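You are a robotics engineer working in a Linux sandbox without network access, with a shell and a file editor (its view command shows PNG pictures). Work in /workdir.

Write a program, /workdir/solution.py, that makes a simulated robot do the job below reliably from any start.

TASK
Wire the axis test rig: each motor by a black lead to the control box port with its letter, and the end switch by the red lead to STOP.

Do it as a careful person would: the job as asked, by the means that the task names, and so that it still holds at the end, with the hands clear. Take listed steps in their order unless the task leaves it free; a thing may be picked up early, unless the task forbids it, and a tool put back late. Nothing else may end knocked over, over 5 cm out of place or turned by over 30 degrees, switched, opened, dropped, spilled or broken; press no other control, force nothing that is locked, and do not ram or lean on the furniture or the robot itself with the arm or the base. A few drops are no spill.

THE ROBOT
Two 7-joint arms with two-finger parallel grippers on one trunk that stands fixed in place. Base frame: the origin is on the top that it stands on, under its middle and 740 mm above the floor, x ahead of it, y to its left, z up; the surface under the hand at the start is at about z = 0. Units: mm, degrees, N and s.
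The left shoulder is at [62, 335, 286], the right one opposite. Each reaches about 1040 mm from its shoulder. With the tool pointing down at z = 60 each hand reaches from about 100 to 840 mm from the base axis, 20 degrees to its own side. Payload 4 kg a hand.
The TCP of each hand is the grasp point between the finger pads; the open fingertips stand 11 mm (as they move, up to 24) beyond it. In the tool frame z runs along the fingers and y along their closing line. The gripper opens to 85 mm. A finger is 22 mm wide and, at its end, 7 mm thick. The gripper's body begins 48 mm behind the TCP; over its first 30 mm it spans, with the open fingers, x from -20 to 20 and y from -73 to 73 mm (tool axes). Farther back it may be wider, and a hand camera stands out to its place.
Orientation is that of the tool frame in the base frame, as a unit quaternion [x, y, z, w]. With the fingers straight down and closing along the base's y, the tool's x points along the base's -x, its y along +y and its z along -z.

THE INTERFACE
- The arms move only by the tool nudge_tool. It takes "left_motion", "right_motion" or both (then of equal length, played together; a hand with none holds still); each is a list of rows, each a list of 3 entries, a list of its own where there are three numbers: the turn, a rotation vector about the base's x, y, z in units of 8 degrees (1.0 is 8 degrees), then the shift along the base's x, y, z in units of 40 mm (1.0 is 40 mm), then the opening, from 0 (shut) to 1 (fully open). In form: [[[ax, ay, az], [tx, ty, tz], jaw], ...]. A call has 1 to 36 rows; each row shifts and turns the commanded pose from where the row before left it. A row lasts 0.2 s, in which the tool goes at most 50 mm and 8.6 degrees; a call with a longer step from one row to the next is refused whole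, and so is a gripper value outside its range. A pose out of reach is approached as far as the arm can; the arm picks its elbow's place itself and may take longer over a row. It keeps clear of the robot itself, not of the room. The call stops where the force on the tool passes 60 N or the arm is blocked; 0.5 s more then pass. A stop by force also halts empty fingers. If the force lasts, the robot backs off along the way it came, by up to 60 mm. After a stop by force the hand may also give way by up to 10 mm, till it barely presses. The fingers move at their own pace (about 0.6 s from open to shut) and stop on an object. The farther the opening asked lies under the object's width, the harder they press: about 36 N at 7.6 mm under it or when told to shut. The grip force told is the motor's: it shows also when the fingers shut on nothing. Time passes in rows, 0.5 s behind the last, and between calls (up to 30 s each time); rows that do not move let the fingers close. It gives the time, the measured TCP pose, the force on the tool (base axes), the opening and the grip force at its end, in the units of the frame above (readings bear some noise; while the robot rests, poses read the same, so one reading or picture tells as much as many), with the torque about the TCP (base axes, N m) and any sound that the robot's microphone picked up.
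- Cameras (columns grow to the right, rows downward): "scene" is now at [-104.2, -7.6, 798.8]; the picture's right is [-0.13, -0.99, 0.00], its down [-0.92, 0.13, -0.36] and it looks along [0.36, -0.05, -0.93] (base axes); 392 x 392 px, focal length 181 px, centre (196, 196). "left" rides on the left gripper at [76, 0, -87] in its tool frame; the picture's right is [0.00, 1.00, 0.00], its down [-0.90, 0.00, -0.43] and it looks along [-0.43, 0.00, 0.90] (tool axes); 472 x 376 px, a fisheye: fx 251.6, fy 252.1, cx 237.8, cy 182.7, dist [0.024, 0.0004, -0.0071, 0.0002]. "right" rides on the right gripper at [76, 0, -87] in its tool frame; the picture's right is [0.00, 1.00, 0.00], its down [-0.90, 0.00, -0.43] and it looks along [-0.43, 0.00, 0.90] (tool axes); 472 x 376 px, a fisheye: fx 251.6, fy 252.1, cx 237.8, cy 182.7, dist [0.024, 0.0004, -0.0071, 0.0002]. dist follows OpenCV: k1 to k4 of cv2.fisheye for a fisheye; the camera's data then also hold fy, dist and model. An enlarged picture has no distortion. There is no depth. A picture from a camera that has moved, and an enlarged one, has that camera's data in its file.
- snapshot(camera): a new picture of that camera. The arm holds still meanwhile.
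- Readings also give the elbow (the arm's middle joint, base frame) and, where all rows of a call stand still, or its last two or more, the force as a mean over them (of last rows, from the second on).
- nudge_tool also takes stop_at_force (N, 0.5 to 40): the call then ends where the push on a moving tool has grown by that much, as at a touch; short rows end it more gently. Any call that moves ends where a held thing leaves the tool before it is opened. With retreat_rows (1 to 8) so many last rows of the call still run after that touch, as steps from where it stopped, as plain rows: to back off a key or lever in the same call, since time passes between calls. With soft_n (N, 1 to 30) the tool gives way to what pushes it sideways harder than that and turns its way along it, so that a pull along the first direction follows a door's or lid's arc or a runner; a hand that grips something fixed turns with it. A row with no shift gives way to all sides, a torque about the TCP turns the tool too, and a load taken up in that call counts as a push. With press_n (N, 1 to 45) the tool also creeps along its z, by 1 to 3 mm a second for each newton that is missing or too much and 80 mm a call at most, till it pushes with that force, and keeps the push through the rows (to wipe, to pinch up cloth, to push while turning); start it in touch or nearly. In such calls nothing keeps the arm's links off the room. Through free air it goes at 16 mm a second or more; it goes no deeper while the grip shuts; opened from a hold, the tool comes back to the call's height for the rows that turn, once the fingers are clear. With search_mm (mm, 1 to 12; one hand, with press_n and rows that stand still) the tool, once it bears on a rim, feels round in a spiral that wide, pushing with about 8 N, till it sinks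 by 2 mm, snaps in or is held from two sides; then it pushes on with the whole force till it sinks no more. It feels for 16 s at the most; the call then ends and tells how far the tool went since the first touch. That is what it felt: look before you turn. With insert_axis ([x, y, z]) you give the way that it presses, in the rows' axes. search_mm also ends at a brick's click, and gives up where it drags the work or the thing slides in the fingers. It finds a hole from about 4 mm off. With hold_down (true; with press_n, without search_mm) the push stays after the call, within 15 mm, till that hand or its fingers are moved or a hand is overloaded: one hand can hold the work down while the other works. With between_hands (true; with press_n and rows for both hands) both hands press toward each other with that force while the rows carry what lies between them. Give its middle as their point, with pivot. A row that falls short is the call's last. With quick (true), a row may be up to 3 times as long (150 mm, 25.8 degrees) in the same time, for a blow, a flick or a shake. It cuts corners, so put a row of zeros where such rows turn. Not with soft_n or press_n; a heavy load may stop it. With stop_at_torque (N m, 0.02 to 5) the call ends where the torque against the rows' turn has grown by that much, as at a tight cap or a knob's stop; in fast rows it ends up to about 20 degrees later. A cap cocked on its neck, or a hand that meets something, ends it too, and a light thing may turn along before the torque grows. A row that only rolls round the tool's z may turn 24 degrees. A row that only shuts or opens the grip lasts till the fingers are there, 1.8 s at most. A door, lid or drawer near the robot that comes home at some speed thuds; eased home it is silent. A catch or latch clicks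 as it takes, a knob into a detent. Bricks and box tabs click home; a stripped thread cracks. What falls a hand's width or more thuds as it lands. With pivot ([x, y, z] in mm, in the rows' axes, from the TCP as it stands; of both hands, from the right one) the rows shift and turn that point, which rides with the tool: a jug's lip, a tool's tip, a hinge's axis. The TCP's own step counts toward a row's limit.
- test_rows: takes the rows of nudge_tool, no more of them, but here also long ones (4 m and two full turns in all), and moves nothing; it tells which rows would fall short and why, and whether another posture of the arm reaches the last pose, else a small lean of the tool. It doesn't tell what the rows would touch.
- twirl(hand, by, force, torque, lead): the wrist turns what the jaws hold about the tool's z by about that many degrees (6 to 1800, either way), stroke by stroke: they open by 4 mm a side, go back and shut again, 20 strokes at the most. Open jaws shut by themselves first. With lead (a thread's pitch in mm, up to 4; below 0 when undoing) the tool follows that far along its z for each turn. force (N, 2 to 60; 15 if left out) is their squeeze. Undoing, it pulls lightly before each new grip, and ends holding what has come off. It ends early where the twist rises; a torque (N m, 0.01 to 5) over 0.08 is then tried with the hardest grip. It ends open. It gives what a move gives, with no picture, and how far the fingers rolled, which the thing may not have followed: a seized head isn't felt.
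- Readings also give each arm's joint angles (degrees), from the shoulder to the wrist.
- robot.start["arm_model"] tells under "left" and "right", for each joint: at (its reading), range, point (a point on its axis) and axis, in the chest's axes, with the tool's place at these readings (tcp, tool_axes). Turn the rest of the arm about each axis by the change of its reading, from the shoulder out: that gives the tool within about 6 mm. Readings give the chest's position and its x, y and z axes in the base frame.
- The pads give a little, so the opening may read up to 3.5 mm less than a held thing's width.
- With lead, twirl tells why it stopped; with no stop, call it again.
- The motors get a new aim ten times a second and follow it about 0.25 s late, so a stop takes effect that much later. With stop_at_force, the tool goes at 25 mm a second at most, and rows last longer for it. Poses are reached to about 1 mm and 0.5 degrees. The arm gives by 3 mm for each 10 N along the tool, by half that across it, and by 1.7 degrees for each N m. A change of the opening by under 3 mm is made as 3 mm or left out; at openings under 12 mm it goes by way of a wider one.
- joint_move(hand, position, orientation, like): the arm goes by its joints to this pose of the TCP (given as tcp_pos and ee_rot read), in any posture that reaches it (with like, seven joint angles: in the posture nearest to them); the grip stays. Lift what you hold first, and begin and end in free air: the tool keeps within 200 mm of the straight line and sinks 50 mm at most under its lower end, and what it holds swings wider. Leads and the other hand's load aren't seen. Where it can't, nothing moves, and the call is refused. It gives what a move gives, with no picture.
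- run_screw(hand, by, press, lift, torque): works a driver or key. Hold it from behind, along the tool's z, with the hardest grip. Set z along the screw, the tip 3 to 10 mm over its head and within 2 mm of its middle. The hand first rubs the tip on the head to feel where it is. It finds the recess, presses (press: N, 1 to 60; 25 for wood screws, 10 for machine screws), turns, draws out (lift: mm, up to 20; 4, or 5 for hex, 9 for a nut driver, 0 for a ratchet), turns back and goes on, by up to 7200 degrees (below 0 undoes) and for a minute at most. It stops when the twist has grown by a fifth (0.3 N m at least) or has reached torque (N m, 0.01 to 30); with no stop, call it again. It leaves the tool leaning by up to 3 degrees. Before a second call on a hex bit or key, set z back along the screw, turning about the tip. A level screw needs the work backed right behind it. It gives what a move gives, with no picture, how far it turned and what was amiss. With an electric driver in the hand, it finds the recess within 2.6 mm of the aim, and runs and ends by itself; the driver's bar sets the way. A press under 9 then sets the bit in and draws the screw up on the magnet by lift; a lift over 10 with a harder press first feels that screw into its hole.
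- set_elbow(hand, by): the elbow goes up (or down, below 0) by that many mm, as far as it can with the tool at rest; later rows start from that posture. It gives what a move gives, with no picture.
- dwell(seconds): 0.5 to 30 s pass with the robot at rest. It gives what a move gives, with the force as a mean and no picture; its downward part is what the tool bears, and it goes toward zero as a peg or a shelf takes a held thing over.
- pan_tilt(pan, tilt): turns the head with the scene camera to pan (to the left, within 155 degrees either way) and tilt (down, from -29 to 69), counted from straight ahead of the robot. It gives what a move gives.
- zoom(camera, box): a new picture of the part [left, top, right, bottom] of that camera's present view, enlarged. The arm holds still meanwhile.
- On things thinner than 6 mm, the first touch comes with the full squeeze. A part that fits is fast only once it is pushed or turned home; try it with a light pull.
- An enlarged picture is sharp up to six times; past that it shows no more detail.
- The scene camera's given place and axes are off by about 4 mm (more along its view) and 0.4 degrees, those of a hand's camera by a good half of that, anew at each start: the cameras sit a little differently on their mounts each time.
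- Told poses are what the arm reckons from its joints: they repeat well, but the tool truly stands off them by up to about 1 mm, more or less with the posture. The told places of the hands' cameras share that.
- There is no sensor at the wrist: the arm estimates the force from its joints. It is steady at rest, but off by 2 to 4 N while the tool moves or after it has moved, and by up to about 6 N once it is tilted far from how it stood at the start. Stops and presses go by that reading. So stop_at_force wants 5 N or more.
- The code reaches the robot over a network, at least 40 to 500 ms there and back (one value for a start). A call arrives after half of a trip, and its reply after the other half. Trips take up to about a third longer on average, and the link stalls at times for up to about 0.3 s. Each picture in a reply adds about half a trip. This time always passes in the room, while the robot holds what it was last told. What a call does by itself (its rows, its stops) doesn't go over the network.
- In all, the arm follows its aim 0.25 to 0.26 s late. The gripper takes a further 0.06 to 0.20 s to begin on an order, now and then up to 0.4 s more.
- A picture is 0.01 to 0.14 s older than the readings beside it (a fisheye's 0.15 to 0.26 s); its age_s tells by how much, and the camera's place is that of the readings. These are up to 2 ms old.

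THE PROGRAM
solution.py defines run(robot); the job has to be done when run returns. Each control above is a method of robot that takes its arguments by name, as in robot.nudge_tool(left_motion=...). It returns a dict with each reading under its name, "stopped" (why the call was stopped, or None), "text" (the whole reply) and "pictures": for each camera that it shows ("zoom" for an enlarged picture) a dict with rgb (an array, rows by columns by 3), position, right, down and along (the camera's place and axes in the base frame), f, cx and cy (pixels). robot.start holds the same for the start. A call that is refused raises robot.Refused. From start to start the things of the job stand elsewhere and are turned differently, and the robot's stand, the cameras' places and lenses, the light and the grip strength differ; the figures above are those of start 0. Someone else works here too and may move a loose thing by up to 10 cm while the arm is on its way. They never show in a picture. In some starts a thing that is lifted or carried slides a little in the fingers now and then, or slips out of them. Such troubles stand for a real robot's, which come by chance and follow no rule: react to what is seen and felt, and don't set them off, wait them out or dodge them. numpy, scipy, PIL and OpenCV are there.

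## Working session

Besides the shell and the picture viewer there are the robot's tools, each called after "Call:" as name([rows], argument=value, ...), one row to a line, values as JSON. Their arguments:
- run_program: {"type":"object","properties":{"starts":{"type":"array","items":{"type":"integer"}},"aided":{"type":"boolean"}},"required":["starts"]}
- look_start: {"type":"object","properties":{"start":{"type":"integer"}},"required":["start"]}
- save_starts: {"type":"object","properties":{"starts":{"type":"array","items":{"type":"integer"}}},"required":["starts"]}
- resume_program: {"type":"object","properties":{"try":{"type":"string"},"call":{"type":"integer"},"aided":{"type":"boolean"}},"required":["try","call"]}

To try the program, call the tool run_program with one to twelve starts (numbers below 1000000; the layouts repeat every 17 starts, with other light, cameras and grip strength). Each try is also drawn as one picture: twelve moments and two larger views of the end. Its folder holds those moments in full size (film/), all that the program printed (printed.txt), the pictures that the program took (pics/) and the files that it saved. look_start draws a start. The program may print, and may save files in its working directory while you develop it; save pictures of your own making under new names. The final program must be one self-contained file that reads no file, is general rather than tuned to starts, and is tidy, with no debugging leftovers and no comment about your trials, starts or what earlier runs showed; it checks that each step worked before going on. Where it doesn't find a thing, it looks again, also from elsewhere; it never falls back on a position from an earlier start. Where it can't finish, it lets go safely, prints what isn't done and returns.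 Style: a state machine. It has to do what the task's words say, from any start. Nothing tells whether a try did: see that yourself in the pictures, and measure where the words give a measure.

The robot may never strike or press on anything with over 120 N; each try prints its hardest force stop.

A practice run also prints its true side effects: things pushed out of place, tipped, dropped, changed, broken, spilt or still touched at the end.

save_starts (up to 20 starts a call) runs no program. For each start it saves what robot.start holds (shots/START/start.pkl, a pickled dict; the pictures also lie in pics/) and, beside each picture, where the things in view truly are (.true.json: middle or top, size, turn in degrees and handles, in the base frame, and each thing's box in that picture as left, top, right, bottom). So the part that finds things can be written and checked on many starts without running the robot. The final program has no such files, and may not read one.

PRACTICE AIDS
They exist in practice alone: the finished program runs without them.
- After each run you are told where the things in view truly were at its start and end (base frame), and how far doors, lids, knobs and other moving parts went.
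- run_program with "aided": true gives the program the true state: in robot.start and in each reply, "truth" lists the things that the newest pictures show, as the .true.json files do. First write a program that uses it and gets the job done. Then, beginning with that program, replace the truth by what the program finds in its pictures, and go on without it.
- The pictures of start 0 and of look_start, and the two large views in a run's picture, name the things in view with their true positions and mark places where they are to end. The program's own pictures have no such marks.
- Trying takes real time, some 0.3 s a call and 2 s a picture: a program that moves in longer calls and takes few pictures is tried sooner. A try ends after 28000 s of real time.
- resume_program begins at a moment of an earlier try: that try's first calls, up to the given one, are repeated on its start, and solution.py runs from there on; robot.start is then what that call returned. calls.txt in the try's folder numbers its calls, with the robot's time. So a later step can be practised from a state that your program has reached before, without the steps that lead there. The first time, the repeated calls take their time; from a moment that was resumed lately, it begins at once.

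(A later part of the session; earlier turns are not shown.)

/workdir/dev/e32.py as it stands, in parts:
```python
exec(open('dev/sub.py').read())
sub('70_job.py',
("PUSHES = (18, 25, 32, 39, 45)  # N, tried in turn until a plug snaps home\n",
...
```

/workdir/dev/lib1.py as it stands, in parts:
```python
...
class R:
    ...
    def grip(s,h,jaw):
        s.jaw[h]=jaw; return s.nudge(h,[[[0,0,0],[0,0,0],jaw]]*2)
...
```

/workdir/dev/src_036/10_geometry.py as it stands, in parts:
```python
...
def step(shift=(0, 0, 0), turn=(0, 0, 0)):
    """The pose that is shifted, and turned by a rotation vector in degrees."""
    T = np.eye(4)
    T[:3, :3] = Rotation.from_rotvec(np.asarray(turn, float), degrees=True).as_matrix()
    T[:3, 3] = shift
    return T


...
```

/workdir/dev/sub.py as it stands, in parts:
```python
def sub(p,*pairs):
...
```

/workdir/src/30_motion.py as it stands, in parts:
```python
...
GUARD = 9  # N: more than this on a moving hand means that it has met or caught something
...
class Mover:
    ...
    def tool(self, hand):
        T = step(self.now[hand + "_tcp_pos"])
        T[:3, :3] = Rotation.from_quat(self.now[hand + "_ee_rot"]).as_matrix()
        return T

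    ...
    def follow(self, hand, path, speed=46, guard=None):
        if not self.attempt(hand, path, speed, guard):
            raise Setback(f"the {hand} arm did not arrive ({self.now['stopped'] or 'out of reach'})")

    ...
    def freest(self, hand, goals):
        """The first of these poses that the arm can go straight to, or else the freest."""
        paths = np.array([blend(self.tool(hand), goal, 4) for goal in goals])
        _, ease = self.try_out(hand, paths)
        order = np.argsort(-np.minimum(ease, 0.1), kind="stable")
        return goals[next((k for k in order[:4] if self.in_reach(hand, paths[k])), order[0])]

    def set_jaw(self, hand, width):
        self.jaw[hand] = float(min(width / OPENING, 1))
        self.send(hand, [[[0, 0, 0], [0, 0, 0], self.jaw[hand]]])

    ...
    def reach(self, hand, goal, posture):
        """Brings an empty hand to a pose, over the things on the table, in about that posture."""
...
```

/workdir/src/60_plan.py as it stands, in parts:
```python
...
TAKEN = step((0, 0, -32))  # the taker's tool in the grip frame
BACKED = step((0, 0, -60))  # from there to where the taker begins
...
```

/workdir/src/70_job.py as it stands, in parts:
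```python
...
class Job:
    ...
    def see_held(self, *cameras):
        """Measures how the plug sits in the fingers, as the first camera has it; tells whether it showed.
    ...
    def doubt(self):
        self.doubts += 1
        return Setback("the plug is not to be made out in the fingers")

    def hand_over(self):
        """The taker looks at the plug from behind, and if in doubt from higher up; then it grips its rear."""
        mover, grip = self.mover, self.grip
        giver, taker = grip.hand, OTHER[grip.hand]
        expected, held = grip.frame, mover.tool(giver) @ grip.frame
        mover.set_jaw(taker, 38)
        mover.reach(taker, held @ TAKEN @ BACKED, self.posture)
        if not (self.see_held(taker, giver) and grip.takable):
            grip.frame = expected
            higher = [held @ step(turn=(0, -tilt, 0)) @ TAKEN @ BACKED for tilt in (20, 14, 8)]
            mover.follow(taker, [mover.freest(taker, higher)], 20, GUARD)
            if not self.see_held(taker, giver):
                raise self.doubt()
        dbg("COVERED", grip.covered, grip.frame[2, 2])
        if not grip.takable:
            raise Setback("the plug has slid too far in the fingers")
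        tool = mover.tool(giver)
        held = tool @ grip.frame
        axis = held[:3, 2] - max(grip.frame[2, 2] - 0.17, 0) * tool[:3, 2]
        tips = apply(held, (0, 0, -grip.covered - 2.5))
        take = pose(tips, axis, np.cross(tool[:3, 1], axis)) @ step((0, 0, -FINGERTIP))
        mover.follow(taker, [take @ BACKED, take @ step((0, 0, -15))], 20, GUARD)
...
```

```bash
cd /workdir && cat dev/sub.py && python - <<'EOF'
exec(open('dev/sub.py').read())
sub('70_job.py',
('''        """The taker looks at the plug from behind, and if in doubt from higher up; then it grips its rear."""''',
 '''        """The taker looks at the plug from behind, then it grips its rear."""'''),
('''        expected, held = grip.frame, mover.tool(giver) @ grip.frame
        mover.set_jaw(taker, 38)
        mover.reach(taker, held @ TAKEN @ BACKED, self.posture)
        if not (self.see_held(taker, giver) and grip.takable):
            grip.frame = expected
            higher = [held @ step(turn=(0, -tilt, 0)) @ TAKEN @ BACKED for tilt in (20, 14, 8)]
            mover.follow(taker, [mover.freest(taker, higher)], 20, GUARD)
            if not self.see_held(taker, giver):
                raise self.doubt()
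''','''        mover.set_jaw(taker, 38)
        mover.reach(taker, mover.tool(giver) @ grip.frame @ TAKEN @ BACKED, self.posture)
        if not self.see_held(taker, giver):
            raise self.doubt()
'''))
EOF
grep -n "def hand_over" -A 16 src/70_job.py; diff <(cat dev/src_036/*.py) <(cat src/*.py) | head -300
```

```text
def sub(p,*pairs):
    p='/workdir/src/'+p; s=open(p).read()
    for a,b in pairs:
        if isinstance(a,tuple):
            assert s.count(a[0])==1,(p,a,s.count(a[0]))
            i=s.index(a[0]); j=s.index(a[1],i) if a[1] else len(s); s=s[:i]+b+s[j:]
        else:
            assert s.count(a)==1,(p,a,s.count(a)); s=s.replace(a,b)
    open(p,'w').write(s)
486:    def hand_over(self):
487-        """The taker looks at the plug from behind, then it grips its rear."""
488-        mover, grip = self.mover, self.grip
489-        giver, taker = grip.hand, OTHER[grip.hand]
490-        mover.set_jaw(taker, 38)
491-        mover.reach(taker, mover.tool(giver) @ grip.frame @ TAKEN @ BACKED, self.posture)
492-        if not self.see_held(taker, giver):
493-            raise self.doubt()
494-        dbg("COVERED", grip.covered, grip.frame[2, 2])
495-        if not grip.takable:
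496-            raise Setback("the plug has slid too far in the fingers")
497-        tool = mover.tool(giver)
498-        held = tool @ grip.frame
499-        axis = held[:3, 2] - max(grip.frame[2, 2] - 0.17, 0) * tool[:3, 2]
500-        tips = apply(held, (0, 0, -grip.covered - 2.5))
501-        take = pose(tips, axis, np.cross(tool[:3, 1], axis)) @ step((0, 0, -FINGERTIP))
502-        mover.follow(taker, [take @ BACKED, take @ step((0, 0, -15))], 20, GUARD)
192a193
>         self.halts = {}  # for a hand whose last move was stopped: where, and which way it was going
305c306,307
<         rows = self.rows(hand, path, speed)
---
>         rows, start = self.rows(hand, path, speed), self.tool(hand)
>         self.halts.pop(hand, None)
308a311
>                 self.halts[hand] = self.tool(hand)[:3, 3], unit((self.tool(hand) - start)[:3, 3])
384,392c387,400
<     def best_way(self, hand, options, counts, judge):
<         """Of ways from the present pose, given as worth and corners, the best that the arm can follow."""
<         paths = np.array([sketch(corners, counts) for _, corners in options])
<         _, ease = self.try_out(hand, paths)
<         worth = ease + [worth for worth, _ in options] + judge(paths)
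<         for k in np.argsort(-worth + 99 * (ease <= 0))[:min(25, np.sum(ease > 0))]:
<             if self.in_reach(hand, route(options[k][1])):
<                 return options[k][1]
<         raise Setback(f"there is no place that the {hand} arm can get to")
---
>     def best_way(self, hand, plan, counts, judge=lambda paths: 0):
>         """Of the ways that a plan gives from the present pose, as worth and corners, the best that the arm can
>         follow. If there is none, an arm that is high enough up is first unwound."""
>         for unwound in (False, True):
>             options = plan(self.tool(hand))
>             paths = np.array([sketch(corners, counts) for _, corners in options])
>             _, ease = self.try_out(hand, paths)
>             worth = ease + [worth for worth, _ in options] + judge(paths)
>             for k in np.argsort(-worth + 99 * (ease <= 0))[:min(25, np.sum(ease > 0))]:
>                 if self.in_reach(hand, route(options[k][1])):
>                     return options[k][1]
>             if unwound or self.tool(hand)[2, 3] < HIGH - 20:
>                 raise Setback(f"there is no place that the {hand} arm can get to")
>             self.unwind(hand)
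409c417
<         """Brings an arm with something hanging from its hand into a plain posture, at its present height."""
---
>         """Brings an arm with something hanging from its hand into a plain posture, its wrist free to roll both ways."""
413c421,422
<         self.swing(hand, spots[worth.argmax()], begin[worth.argmax()])
---
>         best = (worth - np.abs(begin[:, 6]) / 2).argmax()
>         self.swing(hand, spots[best], begin[best])
1144a1154
>     snags: tuple = ()  # where the cord has held the hand back, each with the way that it was going
1163a1174,1182
>     @property
>     def covered(self):
>         """How far back from its front face the fingers of a giver cover the plug's body."""
>         return -apply(inv(self.frame), [(-11, 0, FINGERTIP), (-11, 0, FINGERTIP - 16)])[:, 2].min()
> 
>     @property
>     def takable(self):
>         return 2 < self.covered < 11.5 and -0.6 < self.frame[2, 2] < 0.5
> 
1439c1458,1459
<         risen = moved(start, UP * max(0, min(room_up, (HIGH if anchor is None else 190) - start[2, 3])))
---
>         height = HIGH if anchor is None else 120 if anchor.snags else 190
>         risen = moved(start, UP * max(0, min(room_up, height - start[2, 3])))
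1449a1470
>             worth -= sum(np.maximum((spots - point)[:, :2] @ way[:2] + 15, 0) for point, way in anchor.snags) / 10
1458c1479
<             if anchor:
---
>             if anchor and not anchor.snags:
1463c1484
<     def trail_corners(self, grip, start, hang):
---
>     def trail_corners(self, grip, start):
1472c1493
<             over = moved(low, max(hang - 30, 30) * UP - 100 * ways[k])
---
>             over = moved(low, 80 * UP - 100 * ways[k])
1806c1827
<         if tries > 3 and tries % 2 == 0 and self.anchor:
---
>         if tries > 3 and tries % 2 == 0:
1818c1839
<         return self.search if not self.sights else self.fetch if self.anchor else self.find_none
---
>         return self.fetch if self.sights else self.search
1869c1890,1898
<         colour, near = self.target.colour, self.anchor.point
---
>         colour = self.target.colour
>         if self.anchor:
>             near, strangers = self.anchor.point, self.strangers
>             cords = cord_holds(self.sights, colour, near)
>         else:
>             places = [plug.middle for plug in self.loose if self.table.gap(plug.middle[None]) > 0]
>             places.append(self.rig.pose[:3, 3])
>             near, strangers, cords = places[self.setbacks % len(places)], [], []
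>             self.sights = self.all_round(near, 330, 250)
1872c1901
<                   if all(norm((plug.middle - other.middle)[:2]) > 15 for other in self.strangers)]
---
>                   if all(norm((plug.middle - other.middle)[:2]) > 15 for other in strangers)]
1876,1877c1905
<             (piece, along, along / CORD - piece.pose[2, 2] ** 2, 10)
<             for piece, along in cord_holds(self.sights, colour, near)]
---
>             (piece, along, along / CORD - piece.pose[2, 2] ** 2, 10) for piece, along in cords]
1907c1935,1936
<         self.anchor.reach = min(self.anchor.reach, along)
---
>         if self.anchor:
>             self.anchor.reach = min(self.anchor.reach, along)
1944,1959c1973,1980
<         A plugged-in lead is drawn taut for a moment, or it would spring back when it is let go."""
<         mover, hand = self.mover, self.grip.hand
< 
<         def plan():
<             options = self.table.lay_corners(self.grip, mover.tool(hand), self.anchor)
<             return mover.best_way(hand, options, (4, 12, 2, 3, 1, 3),
<                                   lambda paths: cord_worth(paths[:, :-3], self.grip.frame, self.anchor))
< 
<         try:
<             corners = plan()
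<         except Setback:
<             if mover.tool(hand)[2, 3] < HIGH - 20:
<                 raise
<             mover.unwind(hand)
<             corners = plan()
<         _, risen, above, over, low, down, taut = corners
---
>         A plugged-in lead is drawn taut for a moment, or it would spring back when it is let go.
>         But where it has just held the hand back, it is not pulled that way again: that might drag the rig."""
>         mover, hand, anchor = self.mover, self.grip.hand, self.anchor
>         if anchor and hand in mover.halts:
>             anchor.snags += (mover.halts.pop(hand),)
>         _, risen, above, over, low, down, taut = mover.best_way(
>             hand, lambda tool: self.table.lay_corners(self.grip, tool, anchor), (4, 12, 2, 3, 1, 3),
>             lambda paths: cord_worth(paths[:, :-3], self.grip.frame, anchor))
1961c1982
<         mover.follow(hand, route([risen, above, over, low]), 30, GUARD)
---
>         mover.follow(hand, route([risen, above, over, low]), 30, 7 if anchor and anchor.snags else GUARD)
2005,2006c2026
<         options = self.table.trail_corners(grip, mover.tool(grip.hand), 110)
<         corners = mover.best_way(grip.hand, options, (12, 2, 2, 3), lambda paths: 0)
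---
>         corners = mover.best_way(grip.hand, lambda tool: self.table.trail_corners(grip, tool), (12, 2, 2, 3))
2069c2089
<         """Measures how the plug sits in the fingers, as the first camera has it.
---
>         """Measures how the plug sits in the fingers, as the first camera has it; tells whether it showed.
2071,2072c2091
<         One camera alone tells less than two did. Then the old pose stands while it fits nearly as well,
<         and at first also where a cord hides the plug."""
---
>         One camera alone is easily misled by a cord, so it may only make a small and clear correction."""
2079,2082c2098,2100
<                 for spread in (UNMOVED, NUDGED, SLID)]
<         scores = np.array([score for _, score in fits]) + (0, 0.02, 0)
<         if len(cameras) == 1:
<             scores += np.r_[0.13, -0.15 * (scores[1:] < 0.63)]
---
>                 for spread in (UNMOVED, NUDGED, SLID)[:len(cameras) + 1]]
>         scores = np.array([score for _, score in fits])
>         scores += (0, 0.02, 0) if len(cameras) > 1 else (0.13, 0.02 if scores[1] > 0.61 else -0.13)
2087,2091c2105,2111
<             if len(cameras) > 1 or self.misses > 1:
<                 self.doubts += 1
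<                 raise Setback("the plug is not to be made out in the fingers")
<         else:
<             grip.frame = inv(tool) @ frame
---
>             return False
>         grip.frame = inv(tool) @ frame
>         return True
> 
>     def doubt(self):
>         self.doubts += 1
>         return Setback("the plug is not to be made out in the fingers")
2093a2114
>         """The taker looks at the plug from behind, then it grips its rear."""
2098,2102c2119,2122
<         self.see_held(taker, giver)
<         covered = -apply(inv(grip.frame), [(-11, 0, FINGERTIP), (-11, 0, FINGERTIP - 16)])[:, 2].min()
<         pitch = grip.frame[2, 2]
<         dbg("COVERED", covered, pitch)
<         if not (2 < covered < 11.5 and -0.6 < pitch < 0.5):
---
>         if not self.see_held(taker, giver):
>             raise self.doubt()
>         dbg("COVERED", grip.covered, grip.frame[2, 2])
>         if not grip.takable:
2106,2107c2126,2127
<         axis = held[:3, 2] - max(pitch - 0.17, 0) * tool[:3, 2]
<         tips = apply(held, (0, 0, -covered - 2.5))
---
>         axis = held[:3, 2] - max(grip.frame[2, 2] - 0.17, 0) * tool[:3, 2]
>         tips = apply(held, (0, 0, -grip.covered - 2.5))
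2116c2136,2137
<         self.see_held(taker, giver)
---
>         if not self.see_held(taker, giver):
>             raise self.doubt()
2143c2164,2165
<         self.see_held(hand)
---
>         if not self.see_held(hand) and self.misses:
>             raise self.doubt()
```

```bash
cd /workdir && cat src/40_camera.py src/45_topview.py src/50_rig.py
```

```text
# ---------------------------------------------------------------- pictures

CAMERA_IN_TOOL = pose((75.7, 0, -87.1), (-0.43, 0, 0.903), (0, 1, 0))


def camera_pose(camera, data, mover):
    """A hand's camera is placed by its tool, so that the two always agree."""
    if camera in HANDS:
        return mover.tool(camera) @ CAMERA_IN_TOOL
    return pose(data["position"], data["along"], data["right"])


class Picture:
    """An undistorted picture with its camera's pose (x right, y down, z along)."""

    def __init__(self, camera, data, fixes, mover):
        self.camera, self.fixes = camera, fixes
        self.rgb = data["rgb"].astype(np.float32)
        self.told = camera_pose(camera, data, mover)
        self.f, self.middle = data["f"], np.array([data["cx"], data["cy"]]) - 0.5
        self.balls = np.concatenate([mover.balls(hand)[0] for hand in HANDS])
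        self.fingers = [box for hand in HANDS for box in finger_boxes(mover.tool(hand), mover.width(hand))]

    @property
    def pose(self):
        return self.told @ self.fixes[self.camera]

    @property
    def eye(self):
        return self.pose[:3, 3]

    def project(self, points, T=None):
        T = self.pose if T is None else T
        local = (np.asarray(points, float) - T[:3, 3]) @ T[:3, :3]
        return self.f * local[..., :2] / np.maximum(local[..., 2:], 1) + self.middle

    def ray(self, pixel):
        return unit(self.pose[:3, :3] @ np.r_[(np.asarray(pixel) - self.middle) / self.f, 1])

    def sees(self, points, margin=2, boxes=()):
        """Which points are within the frame, and neither behind a finger nor behind one of the boxes."""
        uv = self.project(points)
        seen = ((uv >= margin) & (uv < np.array(self.rgb.shape[1::-1]) - 1 - margin)).all(-1)
        for T, half in [*self.fingers, *boxes]:
            seen &= ~hidden_by(T, half, self.eye, points)
        return seen

    def sample(self, points, image=None):
        """The picture's values at a grid of points."""
        uv = self.project(points).astype(np.float32)
        return cv2.remap(self.rgb if image is None else image, uv, None, cv2.INTER_LINEAR,
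                         borderMode=cv2.BORDER_REPLICATE)


def hidden_by(T, half, eye, points):
    """Which points lie behind a box, seen from the eye."""
    origin = (eye - T[:3, 3]) @ T[:3, :3]
    ray = (np.asarray(points) - eye) @ T[:3, :3]
    ray = np.where(np.abs(ray) < 1e-9, 1e-9, ray)
    a, b = (-half - origin) / ray, (half - origin) / ray
    enter = np.maximum.reduce(list(np.moveaxis(np.minimum(a, b), -1, 0)))
    leave = np.minimum.reduce(list(np.moveaxis(np.maximum(a, b), -1, 0)))
    return (enter < leave) & (enter < 1) & (leave > 0)


def finger_reach(width):
    """How far the fingertips stand beyond the TCP at this opening."""
    return 23.6 - 12.6 * (max(width, 0) / OPENING) ** 2.6


def finger_boxes(tool, width):
    """Boxes round the fingers and the links behind them."""
    tip = finger_reach(width)
    return [(tool @ step((0, side * (width / 2 + y), tip - z)), np.array(half))
            for side in (-1, 1)
            for y, z, half in ((3.5, 19, (11, 3.5, 19)), (9, 24, (8, 6, 17)), (14, 62, (20, 17, 24)))]


def grid(T, half_x, half_y, pitch):
    """Points on the x-y plane of pose T: columns along x, rows along y."""
    x, y = np.meshgrid(np.arange(-half_x, half_x + pitch / 2, pitch), np.arange(-half_y, half_y + pitch / 2, pitch))
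    return apply(T, np.stack([x, y, 0 * x], -1))


class Eyes:
    """Takes enlarged pictures, and holds what has been learnt about the cameras' mounts."""

    def __init__(self, robot, mover):
        self.robot, self.mover = robot, mover
        self.lenses = dict(robot.start["pictures"])
        self.fixes = {camera: np.eye(4) for camera in self.lenses}

    def pixels(self, camera, points):
        """Where points are in a camera's plain picture."""
        lens = self.lenses[camera]
        local = apply(inv(camera_pose(camera, lens, self.mover) @ self.fixes[camera]), points)
        off = np.maximum(norm(local[:, :2], axis=1), 1e-6)
        angle = np.arctan2(off, local[:, 2])
        if lens.get("model") == "fisheye":
            radius = angle * np.polyval([*lens["dist"][::-1], 1], angle ** 2)
        else:
            radius = np.tan(np.minimum(angle, 1.4))
        return lens["f"] * (radius / off)[:, None] * local[:, :2] + [lens["cx"], lens["cy"]]

    def take(self, camera, middle, radius):
        """An enlarged picture of what is within that radius of a point."""
        self.mover.rest()
        size = np.array(self.lenses[camera]["rgb"].shape[1::-1])
        uv = self.pixels(camera, np.array([middle + radius * heading(a) for a in range(0, 360, 30)]))
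        half = np.clip(np.ptp(uv, axis=0).max() / 2, size.max() / 12, size.min() / 2)
        centre = np.clip((uv.min(0) + uv.max(0)) / 2, half, size - half)
        box = np.clip(np.r_[centre - half, centre + half], 0, np.r_[size, size])
        reply = self.robot.zoom(camera=camera, box=box.tolist())
        return Picture(camera, reply["pictures"]["zoom"], self.fixes, self.mover)


def view_pose(target, distance, yaw, lean, aside=0):
    """A tool pose whose camera has the target in clear view.

    With lean 0 the fingers point down; with more, they swing away under the camera."""
    T = pose((0, 0, 0), -UP, heading(yaw)) @ step(turn=(aside, 0, 0)) @ step(turn=(0, lean, 0))
    return moved(T, target - apply(T, CAMERA_IN_TOOL[:3, 3] + distance * unit((-0.25, 0, 1))))


# ---------------------------------------------------------------- views from above

TABLE_MIDDLE, TABLE_HALF = np.array([240.0, 0, 0]), (410, 620)


def ramp(value, low, high):
    return np.clip((value - low) / (high - low), 0, 1)


def disc(diameter):
    return cv2.getStructuringElement(cv2.MORPH_ELLIPSE, (int(diameter) | 1,) * 2)


def redness(rgb):
    """High for red, also under glare; low for orange, wood and grey."""
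    r, g, b = np.moveaxis(rgb, -1, 0)
    return (r - g - 1.5 * np.maximum(g - b, 0)) / (r + 20)


class TopView:
    """Pictures laid onto a level plane, and how much each cell looks white, red and black."""

    def __init__(self, pictures, middle, half, pitch, boxes=()):
        self.points = grid(step(middle), *half, pitch)
        self.pitch = pitch
        self.rgb = np.zeros(self.points.shape, np.float32)
        nearest = np.full(self.points.shape[:2], np.inf)
        for picture in pictures:
            off = np.abs(picture.project(self.points) / picture.rgb.shape[1::-1] - 0.5).max(-1)
            better = (off < nearest) & (off < 0.495)
            better[better] = picture.sees(self.points[better], boxes=boxes)
            self.rgb[better], nearest[better] = picture.sample(self.points)[better], off[better]
        self.seen = np.isfinite(nearest)
        self.rgb[~self.seen] = np.median(self.rgb[self.seen], axis=0) if self.seen.any() else 0
        smooth = cv2.GaussianBlur(self.rgb, (0, 0), 0.7 / pitch)
        r, _, b = smooth.transpose(2, 0, 1) + 8
        ground = cv2.medianBlur(smooth[..., 2].astype(np.uint8), min(int(70 / pitch) | 1, 255)) + 8.0
        self.marks = {
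            "white": ramp(b / ground, 1.2, 1.5) * ramp(b / r, 0.52, 0.64),
            "red": ramp(redness(smooth), 0.17, 0.35),
            "black": ramp(1 - r / cv2.morphologyEx(r, cv2.MORPH_CLOSE, disc(12 / pitch)), 0.15, 0.4)}

    def at(self, image, points):
        """The values of an image of this view under the points."""
        cells = (np.asarray(points)[..., :2] - self.points[0, 0, :2]) / self.pitch
        return ndimage.map_coordinates(image, [cells[..., 1], cells[..., 0]], order=1)


def peaks(image, apart, least):
    """Rows and columns of an image's local maxima, the highest first."""
    rows, columns = np.nonzero((image >= cv2.dilate(image, disc(2 * apart))) & (image > least))
    found = []
    for k in np.argsort(-image[rows, columns]):
        if all(np.hypot(rows[k] - r, columns[k] - c) > apart for r, c in found):
            found.append((rows[k], columns[k]))
    return found

# ---------------------------------------------------------------- the rig
# In the rig's frame x runs along the row of ports and y points from the motors to the control box.

RIG_HALF = np.array([150.0, 95.0, 34.0])
PORTS = np.array([[x, 67.0, 56.0] for x in (-90, -30, 30, 90)])
PART_ROW = {"white": np.array([0, -19.0, 68.0]), "red": np.array([0, -29.0, 50.0])}
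PORT_LETTER, PART_LETTER = (39.0, 56.0), (-83.5, 12.0)  # y and z of the letters
SLOT = {"white": (6.6, 13.6), "red": (6.6, 10.6)}
FINE = 1 / 3  # mm in a cell of a close view


@dataclass(eq=False)
class Socket:
    colour: str
    spot: np.ndarray
    filled: bool = False


def find_box(pictures):
    """The rig's pose and the place of the red port in its row, from pictures of the whole table."""
    view = TopView(pictures, TABLE_MIDDLE + PORTS[0, 2] * UP, TABLE_HALF, 2)
    size = (int(18 / view.pitch),) * 2
    white, red = (cv2.blur(view.marks[colour], size) for colour in ("white", "red"))
    turns = np.array([step(turn=(0, 0, yaw)) for yaw in np.arange(0, 360, 1.0)])
    gaps = (PORTS[1:] + PORTS[:-1]) / 2
    motors = np.linspace([-125, -30, 0], [125, -30, 0], 20)
    best = 0.25, None, None
    for cell in peaks(red, 20 / view.pitch, 0.3)[:40]:
        for k in range(len(PORTS)):
            ports, between, row = (view.at(white, view.points[cell] + apply(turns, spots - PORTS[k]))
                                   for spots in (np.delete(PORTS, k, 0), gaps, motors))
            score = ports.min(1) + 0.3 * ports.mean(1) - between.max(1) + row.mean(1) - 0.3
            if score.max() > best[0]:
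                T = turns[score.argmax()]
                best = score.max(), moved(T, (view.points[cell] - apply(T, PORTS[k])) * [1, 1, 0]), k
    return best[1:]


def slot_scores(picture, T, colour, reach):
    """How well a slot shows at each cell round pose T, and those cells' places."""
    x, y = np.meshgrid(np.arange(-8, 8.1, FINE), np.arange(-10, 10.1, FINE))
    outside = np.maximum(np.abs(x) - SLOT[colour][0] / 2, np.abs(y) - SLOT[colour][1] / 2)
    patch = picture.sample(grid(T, reach[0] + 8, reach[1] + 10, FINE))
    warmth = patch[..., 0] - 0.8 * patch[..., 2]
    scores = cv2.matchTemplate(warmth, ramp(outside, -0.8, 0.8).astype(np.float32), cv2.TM_CCOEFF_NORMED)
    points = grid(T, *reach, FINE)
    return scores * picture.sees(points, margin=10), points


def find_slot(picture, T, colour, reach):
    """The pixel of the middle of the slot that lies near pose T, if it shows clearly."""
    scores, points = slot_scores(picture, T, colour, (reach, reach))
    top = scores > scores.max() - 0.04
    if scores.max() < 0.85 or top.sum() != top[1:-1, 1:-1].sum():
        return None
    return picture.project(np.average(points[top], axis=0, weights=scores[top] - scores.max() + 0.04))


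def miss(picture, socket, pixel, rig_pose):
    """By how many mm a slot that was seen at a pixel is off its place."""
    point = apply(rig_pose, socket.spot)
    return (picture.project(point) - pixel) * norm(point - picture.eye) / picture.f


def letter_shape(picture, T, bright):
    """The letter at pose T, cut out and brought to one size."""
    points = grid(T, 11, 11, FINE)
    if not picture.sees(points[::6, ::6]).all():
        return None
    grey = picture.sample(points).mean(-1)
    low, high = np.percentile(grey[15:-15, 15:-15], (4, 96))
    ink = ramp(grey, low, high) if bright else 1 - ramp(grey, low, high)
    labels, count = ndimage.label(ink > 0.62)
    rim = np.r_[labels[0], labels[-1], labels[:, 0], labels[:, -1]]
    sizes = np.where(np.isin(np.arange(count + 1), np.r_[0, rim]), 0, np.bincount(labels.ravel()))
    cut = ndimage.find_objects(labels)[sizes.argmax() - 1] if sizes.max() * FINE ** 2 > 20 else None
    if cut is None or min(ink[cut].shape) * FINE < 7:
        return None
    shape = cv2.GaussianBlur(cv2.resize(ink[cut], (24, 24)), (0, 0), 1)
    return unit((shape - shape.mean()).ravel())


class Rig:
    """Where the rig and its sockets are."""

    def __init__(self, T, red_port):
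        self.pose = self.glimpse = T  # as measured, and as the head saw it then
        self.ports = [Socket("red" if k == red_port else "white", spot.copy()) for k, spot in enumerate(PORTS)]
        self.parts = []
        self.bare = None  # pictures of it without leads, and its pose in them

    @property
    def body(self):
        return self.pose @ step((0, 0, RIG_HALF[2])), RIG_HALF

    @property
    def solids(self):
        """Boxes round the board, the control box, the motors, the switch and the seated plugs."""
        boxes = [((0, 0, 6), (150, 95, 6)), ((0, 56, 28), (123, 30, 28))]
        boxes += [((x, -31, z / 2), (23, 25, z / 2)) for x, _, z in (socket.spot for socket in self.parts)]
        boxes += [(socket.spot + 15 * UP, (7, 9, 15)) for socket in self.ports + self.parts if socket.filled]
        return [(self.pose @ step(middle), np.array(half)) for middle, half in boxes]

    def at(self, socket):
        return self.pose @ step(socket.spot)

    def sightings(self, pictures, reach):
        found = [(picture, socket, find_slot(picture, self.at(socket), socket.colour, reach))
                 for picture in pictures for socket in self.ports + self.parts if not socket.filled]
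        return [sighting for sighting in found if sighting[2] is not None]

    def find_parts(self, pictures):
        """Finds the sockets of the three motors and the switch along their rows."""
        self.parts = []
        for colour, count in (("white", 3), ("red", 1)):
            row = self.pose @ step(PART_ROW[colour])
            scores = np.sort([slot_scores(picture, row, colour, (140, 6))[0] for picture in pictures], axis=0)
            spots = grid(step(PART_ROW[colour]), 140, 6, FINE)
            cells = peaks(scores[len(pictures) // 2:].mean(0), 30 / FINE, 0.7)[:count]
            self.parts += [Socket(colour, spots[cell]) for cell in cells]
        return len(self.parts) == len(self.ports)

    def calibrate(self, pictures, fixes, reach):
        """Fits the rig's pose, its sockets and the cameras' mounts to the slots in many pictures."""
        seen = self.sightings(pictures, reach)
        if len(seen) < (8 if fixes else 3):
            return False
        start, spots = self.pose, np.reshape([socket.spot for socket in self.parts], (-1, 3))
        # For each camera: the error of its mount, and that of the arm which carries it.
        errors = [[4, 4, 6] + [0.4] * 3 + [0.01] * 6 if camera == "scene" else
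                  [2.5] * 3 + [0.25] * 3 + [0.8] * 3 + [0.15] * 3 for camera in fixes]
        spread = np.r_[30, 30, 3, 10, np.ravel(errors), [3] * spots.size]

        def misses(scaled):
            rig, cameras, shifts = np.split(scaled * spread, [4, 4 + np.size(errors)])
            self.pose = start @ step(rig[:3], (0, 0, rig[3]))
            for socket, spot in zip(self.parts, spots + shifts.reshape(-1, 3)):
                socket.spot = spot
            poses = {}
            for camera, (mount, arm) in zip(fixes, cameras.reshape(-1, 2, 2, 3)):
                fixes[camera], poses[camera] = step(*mount), self.pose @ step(*arm)
            off = [miss(*sighting, poses.get(sighting[0].camera, self.pose)) for sighting in seen]
            return np.r_[np.ravel(off) / 0.4, scaled]

        best = optimize.least_squares(misses, np.zeros(len(spread)), loss="soft_l1", ftol=1e-4).x
        return np.median(np.abs(misses(best))) < 2

    def emptied(self, pictures, count):
        """The sockets that were filled and now show their slots; if they are fewer than count, also
        those whose plugs show least."""
        def shows(socket):
            T = self.at(socket) @ pose(0.5 * UP, -UP, heading(0))
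            return np.mean([fit_plug([picture], socket.colour, T, (1, 1, 0.5, 1, 1, 1), 2.5).score
                            for picture in pictures]) - 0.15 * (socket.colour == "red")

        filled = [socket for socket in self.ports + self.parts if socket.filled]
        found = [socket for socket in filled
                 if any(find_slot(picture, self.at(socket), socket.colour, 3) is not None for picture in pictures)]
        if len(found) < count:
            found += sorted((socket for socket in filled if socket not in found), key=shows)[:count - len(found)]
        return found

    def stands_at(self, T):
        return any(norm((T - known)[:2, 3]) < 9 and norm(turn_between(T, known)) < 3.5
                   for known in (self.pose, self.glimpse))

    def find_again(self, T, pictures):
        """Measures the pose anew: from the old one if the open slots still show there, else from a glimpse."""
        before, count = self.pose, len(self.sightings(pictures, 12))
        self.pose = self.glimpse = T
        if count >= max(3, 0.8 * len(self.sightings(pictures, 12))):
            self.pose = before
        self.calibrate(pictures, {}, 12)

    def pairs(self, pictures):
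        """Each port with the socket that its letter or colour names: the motors by their span, then the switch."""
        def shapes(socket, place, bright):
            T = self.pose @ step((socket.spot[0], *place))
            found = (letter_shape(picture, T, bright) for picture in pictures)
            return [shape for shape in found if shape is not None]

        ports, motors = ([s for s in row if s.colour == "white"] for row in (self.ports, self.parts))
        letters = [shapes(s, PORT_LETTER, True) for s in ports], [shapes(s, PART_LETTER, False) for s in motors]
        if not all(letters[0] + letters[1]):
            return []
        alike = np.array([[np.median(np.inner(a, b)) for b in letters[1]] for a in letters[0]])
        order = alike.argmax(1)
        if len(set(order)) < len(motors) or alike.max(1).min() < 0.7:
            return []
        found = sorted(zip(ports, (motors[k] for k in order)), key=lambda pair: norm(pair[0].spot - pair[1].spot))
        return found + [tuple(s for s in self.ports + self.parts if s.colour == "red")]
```

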